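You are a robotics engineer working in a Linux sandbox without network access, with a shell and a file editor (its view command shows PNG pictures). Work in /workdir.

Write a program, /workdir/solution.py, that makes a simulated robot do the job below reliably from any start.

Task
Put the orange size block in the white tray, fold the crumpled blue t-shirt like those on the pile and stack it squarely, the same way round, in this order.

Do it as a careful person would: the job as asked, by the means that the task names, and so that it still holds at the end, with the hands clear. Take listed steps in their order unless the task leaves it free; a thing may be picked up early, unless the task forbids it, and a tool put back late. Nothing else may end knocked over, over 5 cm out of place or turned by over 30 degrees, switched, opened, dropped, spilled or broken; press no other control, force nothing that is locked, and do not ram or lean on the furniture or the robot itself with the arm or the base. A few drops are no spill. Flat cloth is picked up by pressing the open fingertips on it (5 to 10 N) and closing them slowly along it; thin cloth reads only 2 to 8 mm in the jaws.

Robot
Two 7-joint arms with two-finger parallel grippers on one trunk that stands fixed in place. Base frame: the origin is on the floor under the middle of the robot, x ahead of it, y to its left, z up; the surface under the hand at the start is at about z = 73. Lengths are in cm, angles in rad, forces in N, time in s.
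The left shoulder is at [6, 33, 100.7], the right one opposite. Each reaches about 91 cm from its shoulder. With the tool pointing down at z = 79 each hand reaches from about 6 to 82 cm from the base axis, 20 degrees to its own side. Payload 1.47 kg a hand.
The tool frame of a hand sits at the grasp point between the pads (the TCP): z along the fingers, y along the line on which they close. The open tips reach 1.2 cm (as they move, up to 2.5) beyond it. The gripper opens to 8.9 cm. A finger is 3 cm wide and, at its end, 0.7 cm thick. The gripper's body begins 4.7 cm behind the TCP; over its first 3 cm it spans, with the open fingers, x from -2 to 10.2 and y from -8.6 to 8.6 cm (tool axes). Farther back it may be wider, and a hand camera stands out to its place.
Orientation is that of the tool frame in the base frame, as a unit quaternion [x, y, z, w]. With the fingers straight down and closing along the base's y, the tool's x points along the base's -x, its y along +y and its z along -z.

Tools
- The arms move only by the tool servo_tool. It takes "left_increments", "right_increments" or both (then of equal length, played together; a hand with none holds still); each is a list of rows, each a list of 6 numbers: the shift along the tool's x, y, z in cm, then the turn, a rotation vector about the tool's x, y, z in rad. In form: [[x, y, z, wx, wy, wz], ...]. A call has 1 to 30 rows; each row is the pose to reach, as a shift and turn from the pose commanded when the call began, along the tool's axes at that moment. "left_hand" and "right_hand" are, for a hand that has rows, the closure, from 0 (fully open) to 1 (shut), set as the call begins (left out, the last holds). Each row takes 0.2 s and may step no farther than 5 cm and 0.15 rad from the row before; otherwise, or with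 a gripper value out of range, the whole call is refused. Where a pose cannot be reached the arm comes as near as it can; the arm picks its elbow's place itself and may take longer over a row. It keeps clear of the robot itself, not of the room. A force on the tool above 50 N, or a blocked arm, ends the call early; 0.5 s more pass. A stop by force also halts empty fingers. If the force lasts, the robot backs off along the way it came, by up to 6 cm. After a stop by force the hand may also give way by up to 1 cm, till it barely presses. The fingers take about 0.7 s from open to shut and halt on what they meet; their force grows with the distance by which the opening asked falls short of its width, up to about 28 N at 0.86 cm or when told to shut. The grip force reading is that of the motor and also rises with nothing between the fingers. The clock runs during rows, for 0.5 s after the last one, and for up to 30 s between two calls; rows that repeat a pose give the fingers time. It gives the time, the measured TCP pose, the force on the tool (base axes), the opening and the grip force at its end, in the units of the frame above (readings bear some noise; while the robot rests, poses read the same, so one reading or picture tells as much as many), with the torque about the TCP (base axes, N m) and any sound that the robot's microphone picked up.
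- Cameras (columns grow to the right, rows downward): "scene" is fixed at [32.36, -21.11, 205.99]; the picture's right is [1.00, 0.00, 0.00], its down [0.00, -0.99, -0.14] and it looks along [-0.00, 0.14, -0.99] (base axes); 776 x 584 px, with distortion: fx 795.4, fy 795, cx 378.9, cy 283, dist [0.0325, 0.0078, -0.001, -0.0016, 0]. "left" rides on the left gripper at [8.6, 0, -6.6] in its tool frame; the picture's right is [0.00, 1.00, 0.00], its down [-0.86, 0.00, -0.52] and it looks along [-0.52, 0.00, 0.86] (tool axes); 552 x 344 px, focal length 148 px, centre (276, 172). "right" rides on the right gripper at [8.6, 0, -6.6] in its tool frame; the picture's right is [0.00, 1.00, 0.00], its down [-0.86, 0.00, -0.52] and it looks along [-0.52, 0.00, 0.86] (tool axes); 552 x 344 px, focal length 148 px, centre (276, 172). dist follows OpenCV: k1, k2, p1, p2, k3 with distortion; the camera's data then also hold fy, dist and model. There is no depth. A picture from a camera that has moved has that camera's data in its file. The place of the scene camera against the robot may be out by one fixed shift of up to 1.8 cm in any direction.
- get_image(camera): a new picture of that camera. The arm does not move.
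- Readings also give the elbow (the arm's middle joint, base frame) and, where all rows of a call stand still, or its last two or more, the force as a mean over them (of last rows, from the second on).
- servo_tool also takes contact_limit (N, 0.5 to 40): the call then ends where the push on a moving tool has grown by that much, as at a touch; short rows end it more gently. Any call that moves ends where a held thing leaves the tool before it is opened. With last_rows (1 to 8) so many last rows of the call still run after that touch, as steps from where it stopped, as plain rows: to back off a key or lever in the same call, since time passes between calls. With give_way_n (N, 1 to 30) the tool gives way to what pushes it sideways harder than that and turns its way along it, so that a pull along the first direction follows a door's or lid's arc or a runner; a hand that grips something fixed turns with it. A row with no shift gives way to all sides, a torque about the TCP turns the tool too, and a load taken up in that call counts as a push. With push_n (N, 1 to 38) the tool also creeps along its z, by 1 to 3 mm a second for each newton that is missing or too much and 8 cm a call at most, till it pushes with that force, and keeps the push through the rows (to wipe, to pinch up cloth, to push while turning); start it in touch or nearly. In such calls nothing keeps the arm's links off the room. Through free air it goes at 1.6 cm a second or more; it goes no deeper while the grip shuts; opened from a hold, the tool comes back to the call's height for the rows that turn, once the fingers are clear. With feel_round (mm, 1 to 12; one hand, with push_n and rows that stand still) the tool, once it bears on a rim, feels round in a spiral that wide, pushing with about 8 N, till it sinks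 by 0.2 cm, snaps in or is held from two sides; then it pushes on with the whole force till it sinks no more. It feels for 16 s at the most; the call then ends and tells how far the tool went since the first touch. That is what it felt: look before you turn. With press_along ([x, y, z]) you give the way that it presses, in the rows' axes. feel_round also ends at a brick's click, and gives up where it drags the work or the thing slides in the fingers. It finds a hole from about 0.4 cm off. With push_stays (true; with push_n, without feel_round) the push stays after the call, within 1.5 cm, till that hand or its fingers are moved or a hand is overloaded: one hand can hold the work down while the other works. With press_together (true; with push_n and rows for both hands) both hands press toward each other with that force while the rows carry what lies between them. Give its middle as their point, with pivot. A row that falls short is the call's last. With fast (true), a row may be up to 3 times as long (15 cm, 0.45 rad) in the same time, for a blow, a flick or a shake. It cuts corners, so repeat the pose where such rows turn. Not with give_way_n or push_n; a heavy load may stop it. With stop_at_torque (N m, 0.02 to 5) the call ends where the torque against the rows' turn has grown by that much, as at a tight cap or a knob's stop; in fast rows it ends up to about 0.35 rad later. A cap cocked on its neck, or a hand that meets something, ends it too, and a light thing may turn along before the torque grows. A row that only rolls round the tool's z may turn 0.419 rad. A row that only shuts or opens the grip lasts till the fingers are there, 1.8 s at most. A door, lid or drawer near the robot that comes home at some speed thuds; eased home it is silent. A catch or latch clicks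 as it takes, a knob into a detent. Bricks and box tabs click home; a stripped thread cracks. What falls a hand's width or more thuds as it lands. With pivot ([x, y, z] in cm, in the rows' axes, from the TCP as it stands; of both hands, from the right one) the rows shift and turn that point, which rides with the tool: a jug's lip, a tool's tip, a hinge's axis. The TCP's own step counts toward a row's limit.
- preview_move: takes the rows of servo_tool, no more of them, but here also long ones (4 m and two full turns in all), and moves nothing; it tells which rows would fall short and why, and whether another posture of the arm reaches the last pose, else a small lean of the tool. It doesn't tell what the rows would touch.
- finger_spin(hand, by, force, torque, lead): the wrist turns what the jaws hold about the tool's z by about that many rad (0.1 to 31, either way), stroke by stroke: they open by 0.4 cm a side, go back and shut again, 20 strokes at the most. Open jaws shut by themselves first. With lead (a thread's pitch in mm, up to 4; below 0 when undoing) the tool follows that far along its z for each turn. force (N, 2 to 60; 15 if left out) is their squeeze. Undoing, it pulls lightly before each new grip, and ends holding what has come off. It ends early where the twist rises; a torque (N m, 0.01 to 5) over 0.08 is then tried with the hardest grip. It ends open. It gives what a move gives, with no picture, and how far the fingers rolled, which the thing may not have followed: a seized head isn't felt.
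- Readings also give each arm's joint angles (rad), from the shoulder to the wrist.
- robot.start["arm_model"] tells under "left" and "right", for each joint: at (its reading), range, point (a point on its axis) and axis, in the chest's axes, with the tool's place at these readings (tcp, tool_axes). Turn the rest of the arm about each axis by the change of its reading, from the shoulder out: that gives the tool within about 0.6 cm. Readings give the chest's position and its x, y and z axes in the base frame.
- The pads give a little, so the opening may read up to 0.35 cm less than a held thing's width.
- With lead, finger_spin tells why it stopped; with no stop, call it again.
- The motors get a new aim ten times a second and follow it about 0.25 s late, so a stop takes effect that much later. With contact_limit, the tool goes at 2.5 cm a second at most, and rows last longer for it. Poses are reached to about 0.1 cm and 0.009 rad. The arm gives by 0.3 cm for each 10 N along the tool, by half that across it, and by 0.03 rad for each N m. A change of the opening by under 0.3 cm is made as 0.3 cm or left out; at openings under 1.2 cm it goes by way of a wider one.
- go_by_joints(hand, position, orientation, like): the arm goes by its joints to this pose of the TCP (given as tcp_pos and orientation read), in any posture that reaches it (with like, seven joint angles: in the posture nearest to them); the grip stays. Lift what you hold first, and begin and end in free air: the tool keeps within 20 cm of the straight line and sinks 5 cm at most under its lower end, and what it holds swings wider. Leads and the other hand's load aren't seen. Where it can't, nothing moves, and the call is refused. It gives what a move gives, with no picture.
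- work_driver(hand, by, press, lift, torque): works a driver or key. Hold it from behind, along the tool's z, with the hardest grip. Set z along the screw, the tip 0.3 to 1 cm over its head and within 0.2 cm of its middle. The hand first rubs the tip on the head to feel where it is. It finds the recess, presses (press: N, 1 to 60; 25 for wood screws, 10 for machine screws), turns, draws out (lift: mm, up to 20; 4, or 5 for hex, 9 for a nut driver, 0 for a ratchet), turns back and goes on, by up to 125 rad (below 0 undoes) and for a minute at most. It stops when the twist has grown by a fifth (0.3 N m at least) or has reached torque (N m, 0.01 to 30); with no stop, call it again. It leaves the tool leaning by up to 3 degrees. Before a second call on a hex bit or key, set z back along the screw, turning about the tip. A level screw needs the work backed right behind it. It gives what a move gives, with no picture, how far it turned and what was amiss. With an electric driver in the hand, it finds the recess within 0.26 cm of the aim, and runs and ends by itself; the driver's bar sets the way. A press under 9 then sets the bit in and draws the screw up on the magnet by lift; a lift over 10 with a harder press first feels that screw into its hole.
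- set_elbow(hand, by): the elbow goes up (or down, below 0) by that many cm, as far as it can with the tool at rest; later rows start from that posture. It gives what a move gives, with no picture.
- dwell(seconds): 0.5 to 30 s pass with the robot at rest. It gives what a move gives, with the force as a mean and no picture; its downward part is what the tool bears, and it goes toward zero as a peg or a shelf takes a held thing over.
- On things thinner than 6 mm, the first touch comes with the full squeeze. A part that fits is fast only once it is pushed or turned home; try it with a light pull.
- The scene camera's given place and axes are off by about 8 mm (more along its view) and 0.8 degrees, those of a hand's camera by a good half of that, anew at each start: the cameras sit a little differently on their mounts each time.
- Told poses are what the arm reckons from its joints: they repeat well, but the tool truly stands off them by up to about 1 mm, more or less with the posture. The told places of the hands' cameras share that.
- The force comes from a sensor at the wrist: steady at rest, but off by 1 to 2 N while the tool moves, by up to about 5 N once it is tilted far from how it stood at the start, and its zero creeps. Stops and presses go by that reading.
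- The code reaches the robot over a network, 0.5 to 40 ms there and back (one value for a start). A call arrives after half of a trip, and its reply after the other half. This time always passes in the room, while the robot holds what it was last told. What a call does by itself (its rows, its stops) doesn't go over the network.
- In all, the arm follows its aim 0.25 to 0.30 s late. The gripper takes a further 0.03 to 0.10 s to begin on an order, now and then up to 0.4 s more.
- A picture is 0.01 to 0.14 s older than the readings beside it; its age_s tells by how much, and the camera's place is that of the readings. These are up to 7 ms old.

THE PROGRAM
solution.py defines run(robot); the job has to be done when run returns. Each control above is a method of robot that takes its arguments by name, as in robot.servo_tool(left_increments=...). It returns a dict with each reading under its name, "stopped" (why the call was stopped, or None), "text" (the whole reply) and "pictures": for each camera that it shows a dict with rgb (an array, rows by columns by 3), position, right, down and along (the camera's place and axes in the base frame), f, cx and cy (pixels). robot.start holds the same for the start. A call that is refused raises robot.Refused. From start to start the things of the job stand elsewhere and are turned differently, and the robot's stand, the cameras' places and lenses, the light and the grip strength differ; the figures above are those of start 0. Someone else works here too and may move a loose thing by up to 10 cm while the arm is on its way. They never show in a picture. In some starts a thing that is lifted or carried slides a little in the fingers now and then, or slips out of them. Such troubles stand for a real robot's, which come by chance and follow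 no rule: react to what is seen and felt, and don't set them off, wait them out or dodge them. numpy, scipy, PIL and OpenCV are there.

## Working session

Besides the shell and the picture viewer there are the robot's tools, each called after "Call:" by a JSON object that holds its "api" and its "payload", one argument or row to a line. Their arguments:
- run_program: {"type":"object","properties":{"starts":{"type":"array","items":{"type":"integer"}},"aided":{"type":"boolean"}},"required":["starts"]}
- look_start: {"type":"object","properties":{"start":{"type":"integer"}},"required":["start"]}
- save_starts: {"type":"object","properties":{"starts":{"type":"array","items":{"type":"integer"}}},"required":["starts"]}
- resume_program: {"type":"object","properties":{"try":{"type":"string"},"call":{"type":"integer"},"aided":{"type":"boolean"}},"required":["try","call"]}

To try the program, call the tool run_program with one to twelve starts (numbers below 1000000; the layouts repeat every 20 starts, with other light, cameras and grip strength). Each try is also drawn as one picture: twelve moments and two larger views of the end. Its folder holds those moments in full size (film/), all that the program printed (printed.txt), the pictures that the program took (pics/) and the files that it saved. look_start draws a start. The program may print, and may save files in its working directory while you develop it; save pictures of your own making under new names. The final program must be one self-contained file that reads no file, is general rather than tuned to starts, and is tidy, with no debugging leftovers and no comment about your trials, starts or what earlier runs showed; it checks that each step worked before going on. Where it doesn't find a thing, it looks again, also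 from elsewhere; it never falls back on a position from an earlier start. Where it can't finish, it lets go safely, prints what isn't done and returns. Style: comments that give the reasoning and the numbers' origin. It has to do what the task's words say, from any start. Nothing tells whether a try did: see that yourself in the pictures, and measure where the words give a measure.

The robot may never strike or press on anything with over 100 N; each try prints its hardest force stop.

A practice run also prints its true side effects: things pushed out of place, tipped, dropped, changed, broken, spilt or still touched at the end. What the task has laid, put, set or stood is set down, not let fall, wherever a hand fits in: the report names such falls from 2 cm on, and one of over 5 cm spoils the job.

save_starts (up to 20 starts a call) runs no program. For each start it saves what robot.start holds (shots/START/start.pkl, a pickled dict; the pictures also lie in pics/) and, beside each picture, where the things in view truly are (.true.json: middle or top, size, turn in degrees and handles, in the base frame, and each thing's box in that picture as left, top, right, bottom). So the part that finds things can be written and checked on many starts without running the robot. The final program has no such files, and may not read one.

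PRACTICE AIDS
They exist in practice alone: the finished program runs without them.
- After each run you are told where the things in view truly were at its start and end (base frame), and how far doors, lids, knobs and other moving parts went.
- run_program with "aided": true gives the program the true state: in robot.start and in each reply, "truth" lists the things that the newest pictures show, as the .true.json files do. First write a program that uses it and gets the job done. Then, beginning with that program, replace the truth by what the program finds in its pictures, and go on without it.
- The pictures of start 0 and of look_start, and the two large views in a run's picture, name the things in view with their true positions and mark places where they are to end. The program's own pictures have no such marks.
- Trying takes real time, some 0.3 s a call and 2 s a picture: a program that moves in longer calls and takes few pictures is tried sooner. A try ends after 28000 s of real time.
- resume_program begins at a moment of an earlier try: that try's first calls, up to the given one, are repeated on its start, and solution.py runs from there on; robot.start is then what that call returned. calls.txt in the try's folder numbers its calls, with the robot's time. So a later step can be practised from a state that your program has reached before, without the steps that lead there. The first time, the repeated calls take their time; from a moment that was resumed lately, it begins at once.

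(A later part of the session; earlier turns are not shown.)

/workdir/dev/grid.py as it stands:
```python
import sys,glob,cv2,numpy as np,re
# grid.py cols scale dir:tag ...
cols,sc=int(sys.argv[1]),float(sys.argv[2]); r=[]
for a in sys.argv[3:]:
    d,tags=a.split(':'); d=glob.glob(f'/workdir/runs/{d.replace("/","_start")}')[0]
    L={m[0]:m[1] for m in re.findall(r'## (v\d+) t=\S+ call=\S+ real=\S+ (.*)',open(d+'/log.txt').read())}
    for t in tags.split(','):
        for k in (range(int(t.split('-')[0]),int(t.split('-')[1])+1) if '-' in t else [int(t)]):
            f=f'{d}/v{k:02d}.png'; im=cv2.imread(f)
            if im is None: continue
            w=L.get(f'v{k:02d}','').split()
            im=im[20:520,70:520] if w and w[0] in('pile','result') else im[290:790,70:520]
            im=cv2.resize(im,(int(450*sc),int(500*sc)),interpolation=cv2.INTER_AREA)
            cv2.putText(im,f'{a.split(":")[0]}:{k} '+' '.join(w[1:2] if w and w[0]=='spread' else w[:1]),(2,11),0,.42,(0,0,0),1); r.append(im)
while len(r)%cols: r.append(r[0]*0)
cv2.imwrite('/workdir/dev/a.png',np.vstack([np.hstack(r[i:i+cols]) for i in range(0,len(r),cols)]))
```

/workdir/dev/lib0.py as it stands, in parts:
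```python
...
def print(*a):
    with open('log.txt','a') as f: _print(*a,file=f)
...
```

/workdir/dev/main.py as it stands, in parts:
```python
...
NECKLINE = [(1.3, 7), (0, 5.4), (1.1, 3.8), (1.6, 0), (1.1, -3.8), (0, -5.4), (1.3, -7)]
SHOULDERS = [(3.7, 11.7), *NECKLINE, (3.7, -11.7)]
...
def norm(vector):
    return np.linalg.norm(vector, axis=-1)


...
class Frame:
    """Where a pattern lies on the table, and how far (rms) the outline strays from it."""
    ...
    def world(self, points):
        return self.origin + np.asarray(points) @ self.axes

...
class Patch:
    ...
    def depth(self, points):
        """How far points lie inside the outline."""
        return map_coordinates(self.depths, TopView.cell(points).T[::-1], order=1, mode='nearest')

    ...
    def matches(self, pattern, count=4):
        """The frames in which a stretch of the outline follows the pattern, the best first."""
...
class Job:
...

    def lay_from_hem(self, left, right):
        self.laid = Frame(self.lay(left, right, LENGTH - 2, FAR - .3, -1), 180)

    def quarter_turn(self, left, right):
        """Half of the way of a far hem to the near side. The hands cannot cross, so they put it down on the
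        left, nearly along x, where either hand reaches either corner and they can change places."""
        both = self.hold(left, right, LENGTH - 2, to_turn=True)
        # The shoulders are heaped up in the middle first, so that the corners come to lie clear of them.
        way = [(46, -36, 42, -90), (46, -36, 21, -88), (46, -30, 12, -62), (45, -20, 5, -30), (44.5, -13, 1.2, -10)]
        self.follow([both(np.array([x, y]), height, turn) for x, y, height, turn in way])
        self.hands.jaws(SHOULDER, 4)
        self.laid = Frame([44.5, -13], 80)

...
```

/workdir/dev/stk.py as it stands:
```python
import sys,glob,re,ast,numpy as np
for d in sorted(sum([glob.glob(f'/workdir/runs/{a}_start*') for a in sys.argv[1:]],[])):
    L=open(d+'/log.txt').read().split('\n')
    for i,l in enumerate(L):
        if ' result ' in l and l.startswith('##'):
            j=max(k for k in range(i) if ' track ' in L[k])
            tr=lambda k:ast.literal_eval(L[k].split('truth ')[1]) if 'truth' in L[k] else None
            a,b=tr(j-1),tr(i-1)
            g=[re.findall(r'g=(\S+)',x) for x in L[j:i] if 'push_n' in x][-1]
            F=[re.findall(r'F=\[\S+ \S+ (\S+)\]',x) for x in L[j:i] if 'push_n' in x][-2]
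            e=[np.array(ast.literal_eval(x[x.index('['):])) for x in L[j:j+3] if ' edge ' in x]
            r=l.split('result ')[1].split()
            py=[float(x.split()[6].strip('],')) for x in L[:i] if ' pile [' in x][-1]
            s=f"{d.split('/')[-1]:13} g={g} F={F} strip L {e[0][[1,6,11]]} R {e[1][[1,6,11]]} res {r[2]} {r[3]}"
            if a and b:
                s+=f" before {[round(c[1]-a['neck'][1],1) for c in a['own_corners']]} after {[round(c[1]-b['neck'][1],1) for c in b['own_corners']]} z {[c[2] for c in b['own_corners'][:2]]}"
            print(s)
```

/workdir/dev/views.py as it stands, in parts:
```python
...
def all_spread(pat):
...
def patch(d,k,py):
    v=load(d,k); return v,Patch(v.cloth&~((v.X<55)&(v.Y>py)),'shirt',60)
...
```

```bash
cd /workdir; sed -i '/py=\[float/d' dev/stk.py; python3 dev/stk.py 033 035
```

```text
033_start0    g=['0.69', '0.48'] F=['7.5', '5.7'] strip L [10.6 10.1  9.1] R [9.7 9.4 9.9] res -11.06 11.17 before [4.9, -3.5, -0.7, -0.1] after [5.6, -6.4, -2.0, 0.1] z [78.7, 77.9]
033_start1    g=['0.76', '0.68'] F=['5.6', '7.5'] strip L [10.   8.5  8.5] R [10.3  8.8  9. ] res -10.11 11.62 before [4.4, -4.3, -0.7, 1.2] after [6.9, -6.1, -1.6, 2.2] z [77.5, 77.6]
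033_start13   g=['0.66', '0.45'] F=['6.3', '6.9'] strip L [10.6  9.7  8.7] R [10.1  9.6  8.8] res -10.74 11.01 before [3.4, -2.9, -2.9, -2.3] after [4.8, -7.7, -4.6, -0.9] z [77.8, 78.3]
033_start14   g=['0.52', '0.68'] F=['6.0', '8.1'] strip L [10.7 10.1 10.6] R [9.2 8.4 8.7] res -12.47 11.94 before [7.2, -5.0, 1.1, 0.3] after [11.3, -9.4, -1.7, 6.8] z [74.0, 74.3]
033_start4    g=['0.64', '0.55'] F=['5.9', '6.5'] strip L [10.5 10.1  9.4] R [9.7 9.4 8.8] res -10.78 12.13 before [4.1, -5.6, -1.8, 0.7] after [8.3, -7.7, 0.5, 3.4] z [78.0, 77.8]
033_start4    g=['0.61', '0.41'] F=['5.0', '8.6'] strip L [11.1 10.   9.5] R [11.4  9.8  9.2] res -11.60 12.38 before [2.8, -4.6, -5.6, -0.1] after [7.3, -5.6, -5.1, 1.6] z [77.9, 78.1]
033_start6    g=['0.67', '0.64'] F=['6.4', '6.2'] strip L [11.3 10.4  9.5] R [ 9.4  8.6 10.8] res -11.00 11.26 before [4.9, -9.1, 0.1, 2.8] after [11.0, -4.9, 0.2, 3.7] z [77.4, 77.8]
033_start7    g=['0.61', '0.71'] F=['6.7', '6.2'] strip L [9.8 9.7 8.8] R [10.4  9.6  9.7] res -9.32 11.53 before [3.0, -5.1, -0.8, 1.4] after [5.9, -4.5, -1.1, 4.6] z [77.8, 78.0]
033_start8    g=['0.48', '0.76'] F=['6.7', '6.7'] strip L [10.6 10.2  8.9] R [9.4 7.5 8.3] res -9.75 11.22 before [1.4, -4.8, -1.6, -1.1] after [2.1, -8.6, -2.2, -1.1] z [78.5, 78.7]
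035_start11   g=['0.71', '0.44'] F=['5.6', '6.2'] strip L [10.1  9.8  9.7] R [8.9 9.2 8.7] res -11.01 10.52 before [4.7, -4.1, -1.5, -1.9] after [9.8, -6.0, 0.1, 2.9] z [77.7, 77.4]
035_start15   g=['0.7', '0.64'] F=['7.1', '6.0'] strip L [9.2 8.9 7.6] R [8.9 9.3 9.2] res -10.00 11.55 before [2.7, -2.5, -0.1, -2.6] after [3.3, -8.1, -1.9, -1.8] z [78.5, 77.6]
035_start16   g=['0.41', '0.61'] F=['5.3', '7.8'] strip L [8.8 8.5 8. ] R [8.6 8.3 8.4] res -12.40 10.46 before [2.4, -1.4, 1.5, -2.2] after [10.0, -3.8, 0.9, 7.9] z [73.6, 77.8]
035_start16   g=['0.49', '0.61'] F=['4.9', '7.4'] strip L [11.  10.4  8.7] R [8.6 8.8 8.5] res -11.72 10.42 before [3.7, -1.7, -3.7, -0.7] after [5.0, -6.6, -1.2, 2.7] z [78.8, 78.2]
035_start17   g=['0.68', '0.47'] F=['6.7', '6.7'] strip L [9.2 8.8 7.8] R [10.1  8.5  8. ] res -10.06 10.47 before [5.8, -0.8, -3.8, 0.7] after [4.9, -4.0, -1.6, 1.9] z [78.9, 78.4]
035_start22   g=['0.72', '0.72'] F=['6.4', '5.7'] strip L [8.6 8.3 7.9] R [8.9 8.6 8.3] res -9.82 9.47 before [1.4, -1.2, 0.9, 1.9] after [1.7, -6.1, -0.1, 0.5] z [77.6, 78.0]
035_start23   g=['0.76', '0.43'] F=['6.9', '7.2'] strip L [9.2 9.1 9. ] R [9.1 9.4 8.7] res -9.38 11.55 before [2.9, -3.1, -5.5, -0.1] after [3.4, -4.2, -2.1, 0.4] z [78.3, 78.0]
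035_start29   g=['0.55', '0.64'] F=['5.3', '6.3'] strip L [8.5 7.9 7. ] R [9.3 9.4 9.5] res -9.51 10.27 before [2.1, -3.5, -1.4, -0.6] after [3.7, -6.2, -0.5, 1.8] z [77.3, 78.8]
035_start30   g=['0.68', '0.47'] F=['6.7', '6.9'] strip L [9.5 9.  8.8] R [9.7 8.7 8.5] res -10.01 10.85 before [1.6, -4.9, -1.7, 2.4] after [3.9, -7.5, -1.8, 1.5] z [78.6, 77.9]
035_start34   g=['0.37', '0.7'] F=['6.2', '8.7'] strip L [9.2 9.  8.1] R [8.3 8.5 8.4] res -11.31 9.76 before [4.7, -2.0, 0.0, 2.5] after [11.1, -4.6, 0.3, 10.1] z [73.2, 78.1]
```

```bash
cd /workdir; python3 dev/grid.py 9 0.44 035/17:3-15 035/18:3-17 035/19:3-16 2>/dev/null; cp dev/a.png dev/b.png;  python3 dev/grid.py 9 0.44 035/22:5-11 035/23:5-8 035/25:3-16 035/29:5-10 035/34:4-15 2>/dev/null; grep -B3 -A3 "STOP" runs/035_start{11,16,18}/log.txt | cut -c1-400
```

```text
runs/035_start11/log.txt-  7 10.0 servo n=7 L [60.1, 9.56, 81.11] F=[0.2, 0.5, -0.1] g=3.52 j=[0.3, 0.6, 0.2, 1.7, -0.1, 0.9, -1.1]  
runs/035_start11/log.txt-##  t=10 call=8 real=28 tray [60.0, 9.5] [60.5, 10.0] 92.00
runs/035_start11/log.txt-  9 11.5 servo n=3 L [59.93, 9.48, 77.73] F=[0.0, -0.1, 0.1] g=3.52 j=[0.3, 0.6, 0.1, 1.7, -0.1, 0.8, -1.1]  
runs/035_start11/log.txt:  10 13.3 servo n=8 contact_limit L [59.91, 9.47, 76.56] F=[0.2, 0.0, 0.5] g=3.52 j=[0.3, 0.7, 0.1, 1.7, -0.1, 0.8, -1.1] STOP stopped in row 6 (left hand): the force on the tool changed by as much as was asked; the commanded pose now lies on the row's line, as far along as the tool got 
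runs/035_start11/log.txt-  11 14.3 servo n=1 L [59.91, 9.48, 76.56] F=[0.0, 0.0, 0.1] g=5.2 j=[0.3, 0.7, 0.1, 1.7, -0.1, 0.8, -1.1]  
runs/035_start11/log.txt-  12 15.4 servo n=3 L [59.87, 9.55, 84.59] F=[0.4, -0.3, 0.1] g=5.2 j=[0.3, 0.5, 0.2, 1.7, -0.1, 0.9, -1.1]  
runs/035_start11/log.txt-  13 18.0 servo n=9 L [38.11, 8.05, 107.54] F=[0.0, 0.1, 0.5] g=5.2 j=[0.3, -0.3, 0.3, 2.0, 0.1, 1.4, -2.0]  
--
runs/035_start11/log.txt-  124 283.3 servo n=11 R [52.15, -30.88, 112.85] F=[0.4, 0.2, -0.1] g=4.0 j=[0.0, -0.0, 0.0, 1.6, -0.0, 1.6, 0.0]  
runs/035_start11/log.txt-    truth {'own_corners': [[44.4, -21.0, 73.8], [48.5, -23.8, 73.9], [30.5, -52.0, 75.2], [44.0, -37.6, 76.6]], 'neck': [33.5, -55.0, 77.6], 'lies_open': 0.3, 'top_z': 79.7}
runs/035_start11/log.txt-## v13 t=283 call=125 real=3406 spread stretch hem 1.01 ends 43.4 area 455
runs/035_start11/log.txt:  126 287.1 servo n=15 L [44.18, -22.9, 78.69] F=[-0.2, -0.5, 0.2] g=3.49 j=[0.9, 0.9, 0.1, 1.2, -0.1, 1.1, -0.3] R [31.07, -60.38, 78.64] F=[-1.1, 1.5, 2.6] g=3.49 j=[-0.1, 0.1, -0.7, 2.6, 0.1, 0.5, -2.1] STOP stopped in row 15 (right hand): the force on the tool passed its limit at 50 N (the readings are from after the stop); the commanded pose is now the measured one 
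runs/035_start11/log.txt-##  t=287 call=126 real=3417 SETBACK stopped in row 15 (right hand): the force on the tool passed its limit at 50 N (the readings are from after the stop); the commanded pose is now the measured one
runs/035_start11/log.txt-  127 288.2 servo n=1 L [44.18, -22.72, 78.31] F=[0.2, -0.3, 0.3] g=4.0 j=[0.9, 0.9, 0.1, 1.2, -0.1, 1.0, -0.3] R [31.17, -60.35, 78.64] F=[-0.3, 0.3, 0.3] g=3.96 j=[-0.1, 0.1, -0.7, 2.6, 0.1, 0.5, -2.1]  
runs/035_start11/log.txt-  128 291.7 servo n=14 L [37.98, 28.02, 103.62] F=[-0.2, -0.2, 0.3] g=4.0 j=[0.4, -0.5, -0.2, 2.3, -0.1, 1.4, 0.1] R [51.73, -30.85, 113.08] F=[-0.4, 0.6, -0.1] g=3.96 j=[0.0, -0.1, 0.0, 1.6, -0.0, 1.6, 0.0]  
--
runs/035_start16/log.txt-  7 9.5 servo n=7 L [59.53, 9.42, 81.16] F=[-0.3, -0.1, -0.2] g=3.48 j=[0.3, 0.6, 0.2, 1.7, -0.1, 0.8, -1.1]  
runs/035_start16/log.txt-##  t=10 call=8 real=26 tray [59.5, 9.5] [60.5, 10.0] 92.00
runs/035_start16/log.txt-  9 11.1 servo n=3 L [59.49, 9.56, 77.68] F=[0.2, 0.1, 0.0] g=3.48 j=[0.3, 0.6, 0.2, 1.7, -0.1, 0.8, -1.1]  
runs/035_start16/log.txt:  10 12.8 servo n=8 contact_limit L [59.47, 9.57, 76.53] F=[0.1, -0.1, 0.5] g=3.48 j=[0.3, 0.7, 0.2, 1.7, -0.1, 0.8, -1.1] STOP stopped in row 6 (left hand): the force on the tool changed by as much as was asked; the commanded pose now lies on the row's line, as far along as the tool got 
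runs/035_start16/log.txt-  11 13.8 servo n=1 L [59.46, 9.59, 76.54] F=[0.0, -0.1, 0.1] g=5.19 j=[0.3, 0.7, 0.2, 1.7, -0.1, 0.8, -1.1]  
runs/035_start16/log.txt-  12 14.9 servo n=3 L [59.45, 9.55, 84.5] F=[0.0, 0.0, 0.2] g=5.19 j=[0.2, 0.5, 0.2, 1.7, -0.1, 0.9, -1.1]  
runs/035_start16/log.txt-  13 17.3 servo n=9 L [38.02, 8.12, 107.54] F=[0.1, -0.1, 0.0] g=5.19 j=[0.3, -0.3, 0.3, 2.0, 0.1, 1.4, -2.0]  
--
runs/035_start16/log.txt-  109 247.7 servo n=11 R [32.33, -53.45, 76.77] F=[0.2, 0.1, -0.2] g=4.0 j=[-0.2, 0.0, -0.4, 2.7, 0.0, 0.4, -1.6]  
runs/035_start16/log.txt-  110 248.8 servo n=3 push_n R [32.35, -53.43, 75.86] F=[0.3, 0.1, -0.3] g=4.0 j=[-0.2, 0.0, -0.4, 2.7, 0.0, 0.4, -1.6]  
runs/035_start16/log.txt-  111 250.0 servo n=3 push_n R [32.38, -53.5, 75.4] F=[-2.5, -0.2, 10.6] g=4.09 j=[-0.2, 0.1, -0.4, 2.7, 0.1, 0.4, -1.6]  
runs/035_start16/log.txt:  112 251.0 servo n=2 push_n R [32.39, -53.47, 75.46] F=[0.0, 0.5, 0.9] g=0.12 j=[-0.2, 0.1, -0.4, 2.7, 0.1, 0.4, -1.6] STOP stopped in row 1 (right hand): the force on the tool passed its limit at 50 N (the readings are from after the stop); the commanded pose is now the measured one 
runs/035_start16/log.txt:  113 253.9 servo n=30 R [42.47, -35.74, 114.82] F=[0.1, 0.4, -0.2] g=0.0 j=[-0.2, -0.3, 0.1, 1.9, 0.0, 1.6, -0.5] STOP stopped in row 12 (right hand): the held thing left the tool; the commanded pose is now the measured one 
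runs/035_start16/log.txt-##  t=254 call=113 real=2776 SETBACK stopped in row 12 (right hand): the held thing left the tool; the commanded pose is now the measured one
runs/035_start16/log.txt-  114 255.1 servo n=1 L [38.01, 27.93, 103.5] F=[0.0, 0.2, 0.0] g=4.0 j=[0.5, -0.6, -0.2, 2.3, -0.1, 1.3, 0.1] R [42.48, -35.78, 114.81] F=[0.2, 0.1, -0.2] g=4.0 j=[-0.2, -0.3, 0.1, 1.9, 0.0, 1.6, -0.5]  
runs/035_start16/log.txt-  115 257.2 servo n=4 R [51.91, -31.04, 113.16] F=[0.2, 0.1, -0.3] g=4.0 j=[-0.1, -0.0, 0.2, 1.6, 0.0, 1.6, -0.0]  
--
runs/035_start18/log.txt-  7 9.4 servo n=7 L [60.07, 9.57, 81.13] F=[-0.1, -0.2, -0.7] g=3.52 j=[0.3, 0.6, 0.1, 1.7, -0.1, 0.9, -1.1]  
runs/035_start18/log.txt-##  t=9 call=8 real=24 tray [60.0, 9.5] [60.5, 10.2] 92.00
runs/035_start18/log.txt-  9 10.8 servo n=3 L [59.92, 9.42, 77.72] F=[0.1, -0.1, -0.6] g=3.52 j=[0.3, 0.6, 0.1, 1.7, -0.1, 0.8, -1.1]  
runs/035_start18/log.txt:  10 12.6 servo n=8 contact_limit L [59.92, 9.4, 76.57] F=[0.3, -0.1, 0.2] g=3.52 j=[0.3, 0.7, 0.1, 1.7, -0.1, 0.8, -1.1] STOP stopped in row 6 (left hand): the force on the tool changed by as much as was asked; the commanded pose now lies on the row's line, as far along as the tool got 
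runs/035_start18/log.txt-  11 13.5 servo n=1 L [59.92, 9.4, 76.57] F=[0.1, -0.2, -0.3] g=5.18 j=[0.3, 0.7, 0.1, 1.7, -0.1, 0.8, -1.1]  
runs/035_start18/log.txt-  12 14.7 servo n=3 L [59.99, 9.44, 84.52] F=[0.0, 0.4, -0.1] g=5.18 j=[0.3, 0.5, 0.2, 1.7, -0.1, 0.9, -1.1]  
runs/035_start18/log.txt-  13 17.1 servo n=9 L [38.04, 8.11, 107.63] F=[0.2, 0.0, 0.1] g=5.18 j=[0.3, -0.3, 0.3, 2.0, 0.1, 1.4, -2.0]  
--
runs/035_start18/log.txt-  96 219.6 servo n=13 L [48.38, -16.21, 76.31] F=[0.1, -0.1, 1.0] g=3.46 j=[0.8, 0.9, 0.1, 1.4, -0.1, 0.9, -0.3] R [31.73, -56.93, 76.24] F=[0.1, -0.1, -0.1] g=3.49 j=[-0.3, 0.1, -0.5, 2.7, 0.1, 0.4, -2.0]  
runs/035_start18/log.txt-  97 220.7 servo n=3 push_n L [48.46, -16.28, 76.08] F=[-0.7, 0.5, 4.5] g=3.49 j=[0.8, 0.9, 0.1, 1.4, -0.1, 0.9, -0.3] R [31.8, -56.92, 75.48] F=[-0.7, 1.2, 3.8] g=3.52 j=[-0.3, 0.1, -0.4, 2.7, 0.1, 0.4, -2.0]  
runs/035_start18/log.txt-  98 221.9 servo n=3 push_n L [48.47, -16.27, 76.04] F=[-1.3, 0.6, 6.4] g=3.49 j=[0.8, 0.9, 0.1, 1.4, -0.1, 0.9, -0.3] R [31.82, -56.93, 75.47] F=[-1.6, 1.5, 6.3] g=3.55 j=[-0.3, 0.1, -0.4, 2.7, 0.1, 0.4, -2.0]  
runs/035_start18/log.txt:  99 222.9 servo n=2 push_n L [48.51, -16.42, 76.15] F=[-0.3, 0.1, 3.5] g=0.67 j=[0.8, 0.9, 0.1, 1.4, -0.1, 0.9, -0.3] R [31.84, -56.97, 75.48] F=[-0.1, 0.0, 0.3] g=0.26 j=[-0.3, 0.1, -0.4, 2.7, 0.1, 0.4, -2.0] STOP stopped in row 1 (right hand): the force on the tool passed its limit at 50 N (the readings are from after the stop); the commanded pose is now the measured on
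runs/035_start18/log.txt-  100 226.1 servo n=12 L [43.93, -5.03, 112.44] F=[-0.1, -0.2, 0.3] g=0.61 j=[0.7, 0.2, 0.1, 1.3, -0.0, 1.6, -0.8] R [44.05, -48.91, 112.41] F=[-0.3, 0.1, -0.5] g=0.26 j=[-0.1, -0.2, -0.3, 1.8, -0.1, 1.5, -1.9]  
runs/035_start18/log.txt-  101 230.7 servo n=19 L [64.56, -7.85, 76.78] F=[-0.2, -0.4, 1.3] g=0.61 j=[0.6, 1.0, 0.1, 1.1, -0.1, 0.9, -0.9] R [64.74, -51.95, 76.72] F=[-0.5, 0.1, -0.1] g=0.26 j=[-0.1, 0.8, -0.2, 1.6, 0.2, 0.8, -2.0]  
runs/035_start18/log.txt-  102 231.8 servo n=1 L [64.56, -7.86, 76.79] F=[0.0, 0.2, 0.8] g=4.0 j=[0.6, 1.0, 0.1, 1.1, -0.1, 0.9, -0.9] R [64.74, -52.03, 76.73] F=[0.0, 0.0, -0.1] g=4.03 j=[-0.1, 0.8, -0.2, 1.6, 0.2, 0.8, -2.0]  
```

View /workdir/dev/b.png

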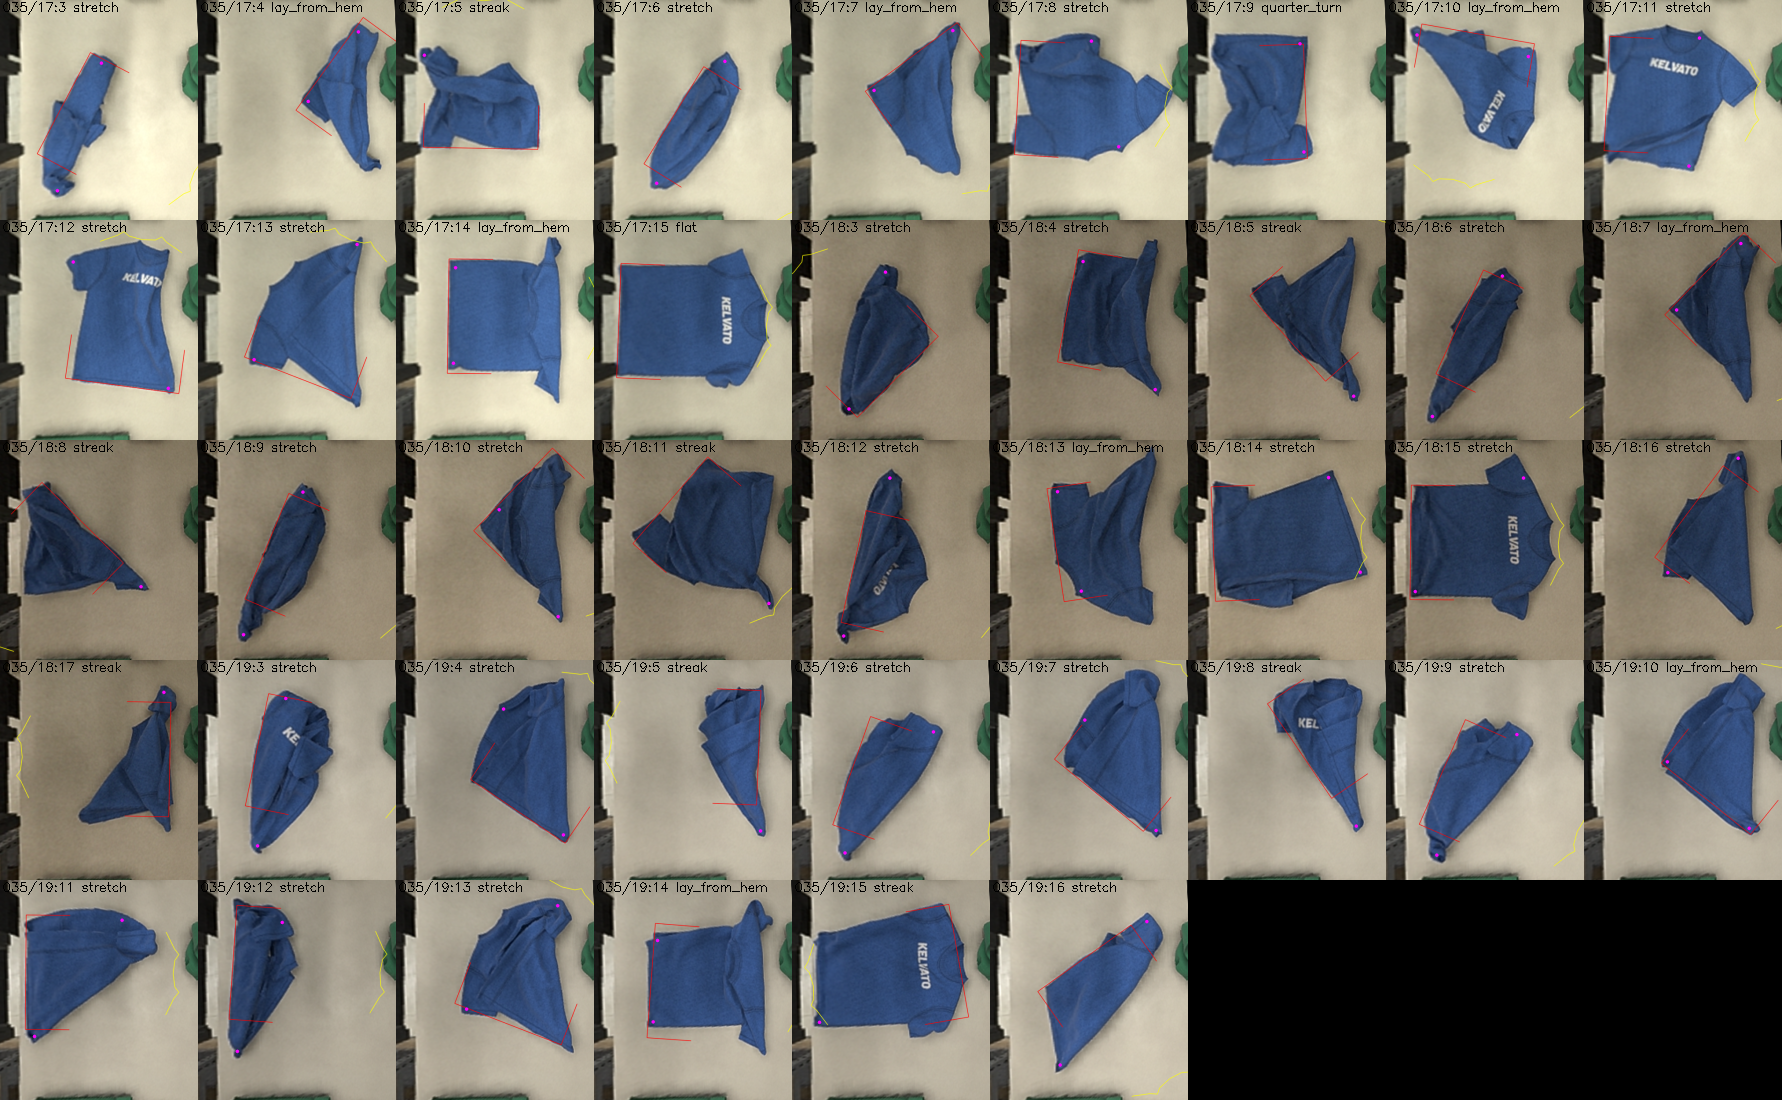

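View /workdir/dev/a.png

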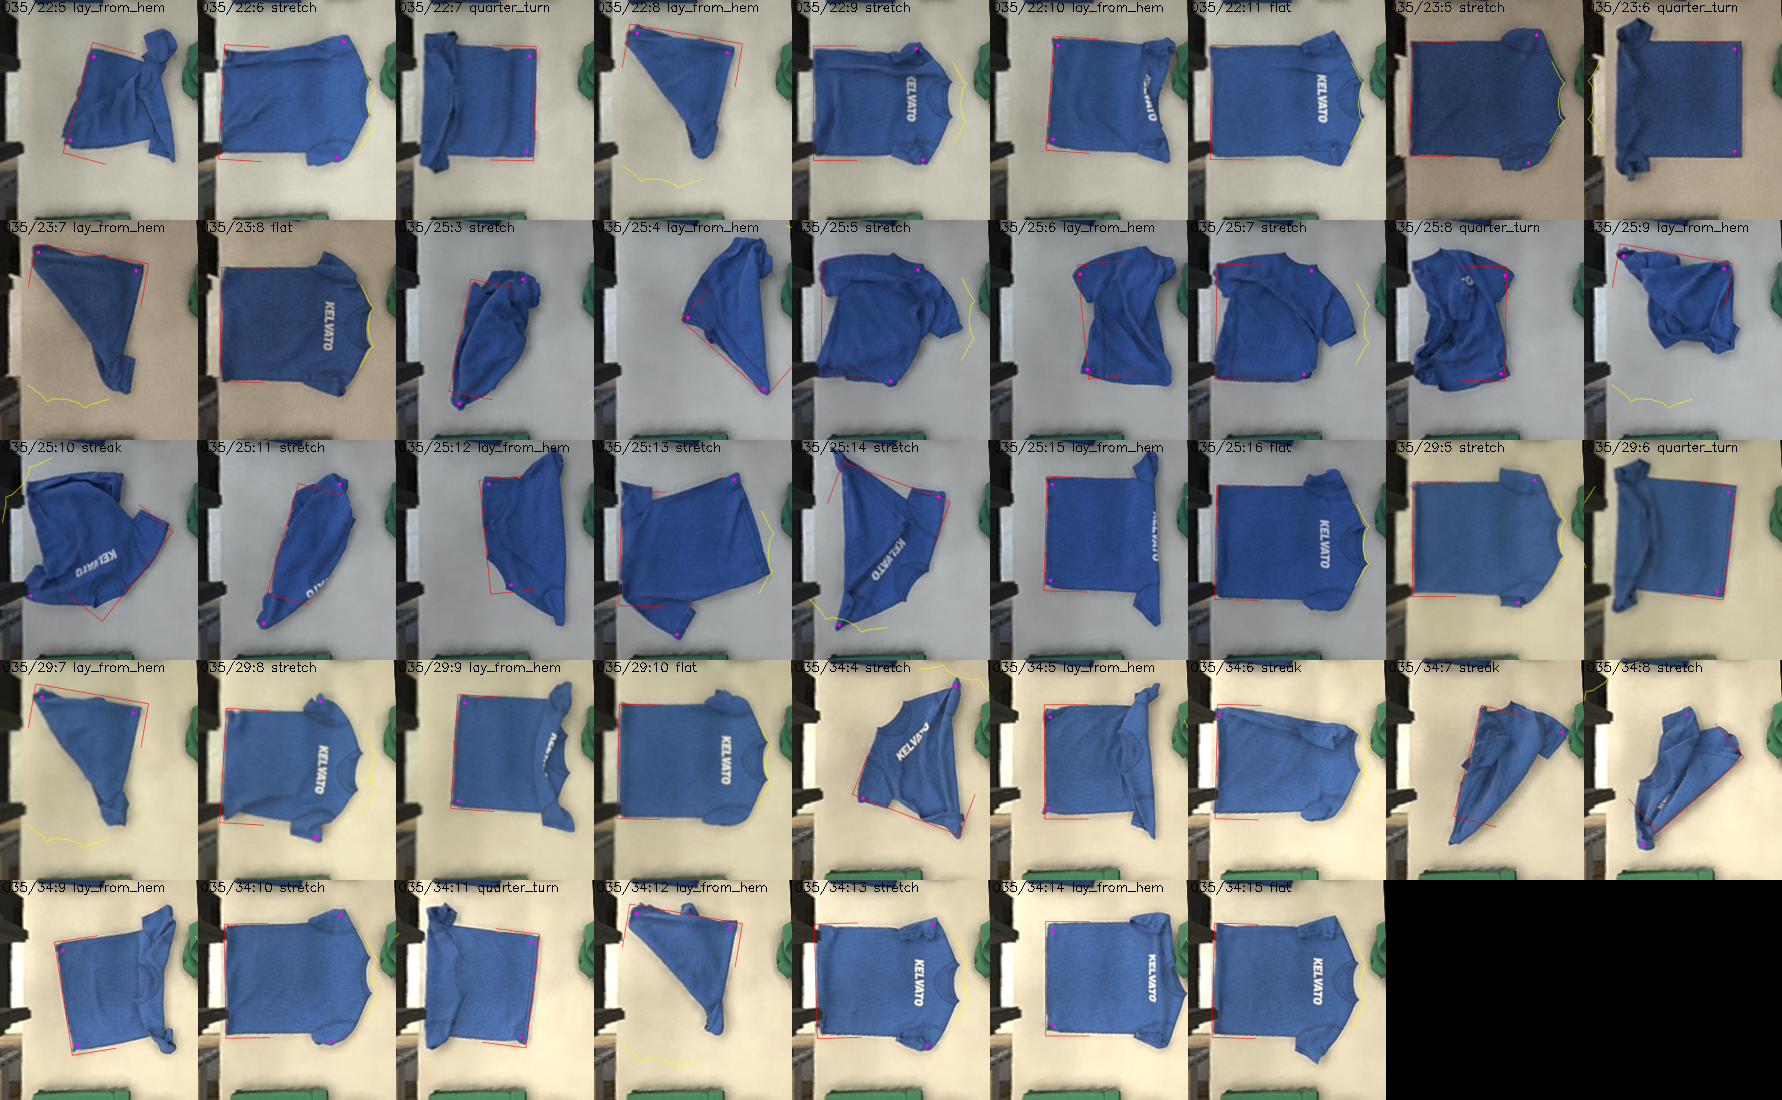

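```bash
cd /workdir; grep -h "force on the tool passed" runs/0[23]*_start*/log.txt | grep -v SETBACK | cut -c1-330; cat > dev/data.py <<'EOF'
exec(open('/workdir/dev/views.py').read())
import ast,pickle,os
def dataset(pat='0[23]*_start*'):
    D=[]
    for d,k,prev,name,py in all_spread(pat):
        L=open(d+'/log.txt').read().split('\n')
        i=next(i for i,l in enumerate(L) if l.startswith(f'## v{k:02d} '))
        if 'truth' not in L[i-1] or prev=='start': continue
        t=ast.literal_eval(L[i-1].split('truth ')[1])
        pl=[l for l in L[:i] if ' pile [' in l]
        py=float(pl[-1].split('[')[1].split(']')[0].split(',')[1])-12 if pl else -2
        try: v,p=patch(d,k,py)
        except Exception: continue
        # where the hands let go last
        laid=None
        rel=[l for l in L[:i] if 'servo n=1 ' in l and ' L [' in l and ' R [' in l]
        if rel and prev in('stretch','lay_from_hem','quarter_turn'):
            a,b=[np.array(ast.literal_eval(rel[-1].split(f' {h} ')[1].split(']')[0]+']'))[:2] for h in 'LR']
            m=(a+b)/2
            laid=Frame(m,80 if prev=='quarter_turn' else 180 if prev=='lay_from_hem' or m[0]>45 else 0); laid.span=norm(a-b)
        c=np.array(t['own_corners'])
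        D.append(dict(id=f"{d.split('/')[-1].replace('_start','/')}:{k}",v=v,p=p,prev=prev,name=name,H=c[:2,:2],S=c[2:,:2],N=np.array(t['neck'][:2]),laid=laid))
    return D
def pairerr(a,b):
    a,b=np.array(a),np.array(b); return min(norm(a-b).max(),norm(a-b[::-1]).max())
EOF
cat > /tmp/n.py <<'EOF'
exec(open('/workdir/dev/data.py').read())
D=[x for x in dataset() if x['prev']!='streak']
print(len(D))
for nm,pat in (('neckline',NECKLINE),('n9',[(2.4,9),*NECKLINE,(2.4,-9)]),('shoulders',SHOULDERS)):
    R=[]
    for x in D:
        f=x['p'].matches(pat,6); R.append((f[0].misfit,norm(f[0].world([1.6,0])-x['N'])<3,any(norm(g.world([1.6,0])-x['N'])<3 for g in f),abs(x['p'].depth(x['N'][None])[0])<1.2))
    R=np.array(R); print(nm,'on outline',R[:,3].sum(),'among',R[:,2].sum())
    for t in (.12,.15,.18,.21,.25,.3,.35,.4,.5): print('  ',t,int((R[:,0]<t).sum()),int(R[R[:,0]<t,1].sum()))
EOF
time python3 /tmp/n.py
```

```text
  121 305.1 servo n=17 L [68.08, -24.3, 77.1] F=[0.4, -0.1, 0.9] g=3.47 j=[-2.4, -1.3, 3.1, 0.9, 3.1, 0.5, -3.0] R [71.97, -36.68, 78.26] F=[0.2, 0.8, 2.0] g=3.47 j=[-0.2, 0.9, 0.2, 1.3, -0.2, 1.0, 1.6] STOP stopped in row 17 (left hand): the force on the tool passed its limit at 50 N (the readings are from after the stop); the 
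  77 188.9 servo n=2 push_n R [28.02, -32.78, 75.56] F=[0.3, -0.5, 0.0] g=0.95 j=[0.2, -0.3, -0.2, 3.1, -0.2, 0.3, -0.7] STOP stopped in row 1 (right hand): the force on the tool passed its limit at 50 N (the readings are from after the stop); the commanded pose is now the measured one
  33 61.7 servo n=2 push_n L [60.23, -25.06, 76.26] F=[-0.5, 0.3, 1.7] g=0.35 j=[0.6, 1.2, 0.4, 1.0, -0.3, 0.6, -0.2] R [36.55, -56.57, 75.42] F=[0.4, 0.2, 0.8] g=0.0 j=[-0.2, 0.2, -0.4, 2.6, 0.2, 0.4, -1.7] STOP stopped in row 1 (right hand): the force on the tool passed its limit at 50 N (the readings are from after the stop);
  50 336.0 servo n=17 L [68.9, -23.16, 76.94] F=[0.9, 0.3, 0.6] g=3.52 j=[-2.2, -1.3, 2.7, 1.0, 3.1, 0.5, -2.7] R [71.37, -34.09, 77.61] F=[-1.3, -0.4, -2.0] g=3.52 j=[0.1, 0.9, -0.2, 1.3, 0.2, 1.0, 1.5] STOP stopped in row 17 (left hand): the force on the tool passed its limit at 50 N (the readings are from after the stop); the
  34 61.3 servo n=2 push_n L [44.91, -12.65, 75.94] F=[-0.2, -0.4, 2.2] g=0.49 j=[0.4, 0.8, 0.6, 1.7, -0.6, 0.8, -0.6] R [34.25, -55.5, 75.46] F=[-0.1, 0.8, 0.2] g=0.29 j=[-0.1, 0.1, -0.5, 2.6, 0.2, 0.4, -2.1] STOP stopped in row 1 (right hand): the force on the tool passed its limit at 50 N (the readings are from after the stop
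  126 287.1 servo n=15 L [44.18, -22.9, 78.69] F=[-0.2, -0.5, 0.2] g=3.49 j=[0.9, 0.9, 0.1, 1.2, -0.1, 1.1, -0.3] R [31.07, -60.38, 78.64] F=[-1.1, 1.5, 2.6] g=3.49 j=[-0.1, 0.1, -0.7, 2.6, 0.1, 0.5, -2.1] STOP stopped in row 15 (right hand): the force on the tool passed its limit at 50 N (the readings are from after the stop); 
  112 251.0 servo n=2 push_n R [32.39, -53.47, 75.46] F=[0.0, 0.5, 0.9] g=0.12 j=[-0.2, 0.1, -0.4, 2.7, 0.1, 0.4, -1.6] STOP stopped in row 1 (right hand): the force on the tool passed its limit at 50 N (the readings are from after the stop); the commanded pose is now the measured one 
  99 222.9 servo n=2 push_n L [48.51, -16.42, 76.15] F=[-0.3, 0.1, 3.5] g=0.67 j=[0.8, 0.9, 0.1, 1.4, -0.1, 0.9, -0.3] R [31.84, -56.97, 75.48] F=[-0.1, 0.0, 0.3] g=0.26 j=[-0.3, 0.1, -0.4, 2.7, 0.1, 0.4, -2.0] STOP stopped in row 1 (right hand): the force on the tool passed its limit at 50 N (the readings are from after the sto
300
neckline on outline 183.0 among 147.0
   0.12 7 7
   0.15 15 15
   0.18 28 28
   0.21 47 47
   0.25 79 79
   0.3 112 101
   0.35 161 115
   0.4 246 122
   0.5 297 125
n9 on outline 183.0 among 149.0
   0.12 4 4
   0.15 10 10
   0.18 23 23
   0.21 49 49
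   0.25 79 79
   0.3 99 98
   0.35 113 112
   0.4 120 115
   0.5 188 125
shoulders on outline 183.0 among 153.0
   0.12 0 0
   0.15 5 5
   0.18 15 15
   0.21 37 37
   0.25 66 66
   0.3 89 89
   0.35 103 103
   0.4 110 109
   0.5 129 121
real	0m31.433s
user	0m46.421s
sys	0m1.841s
```

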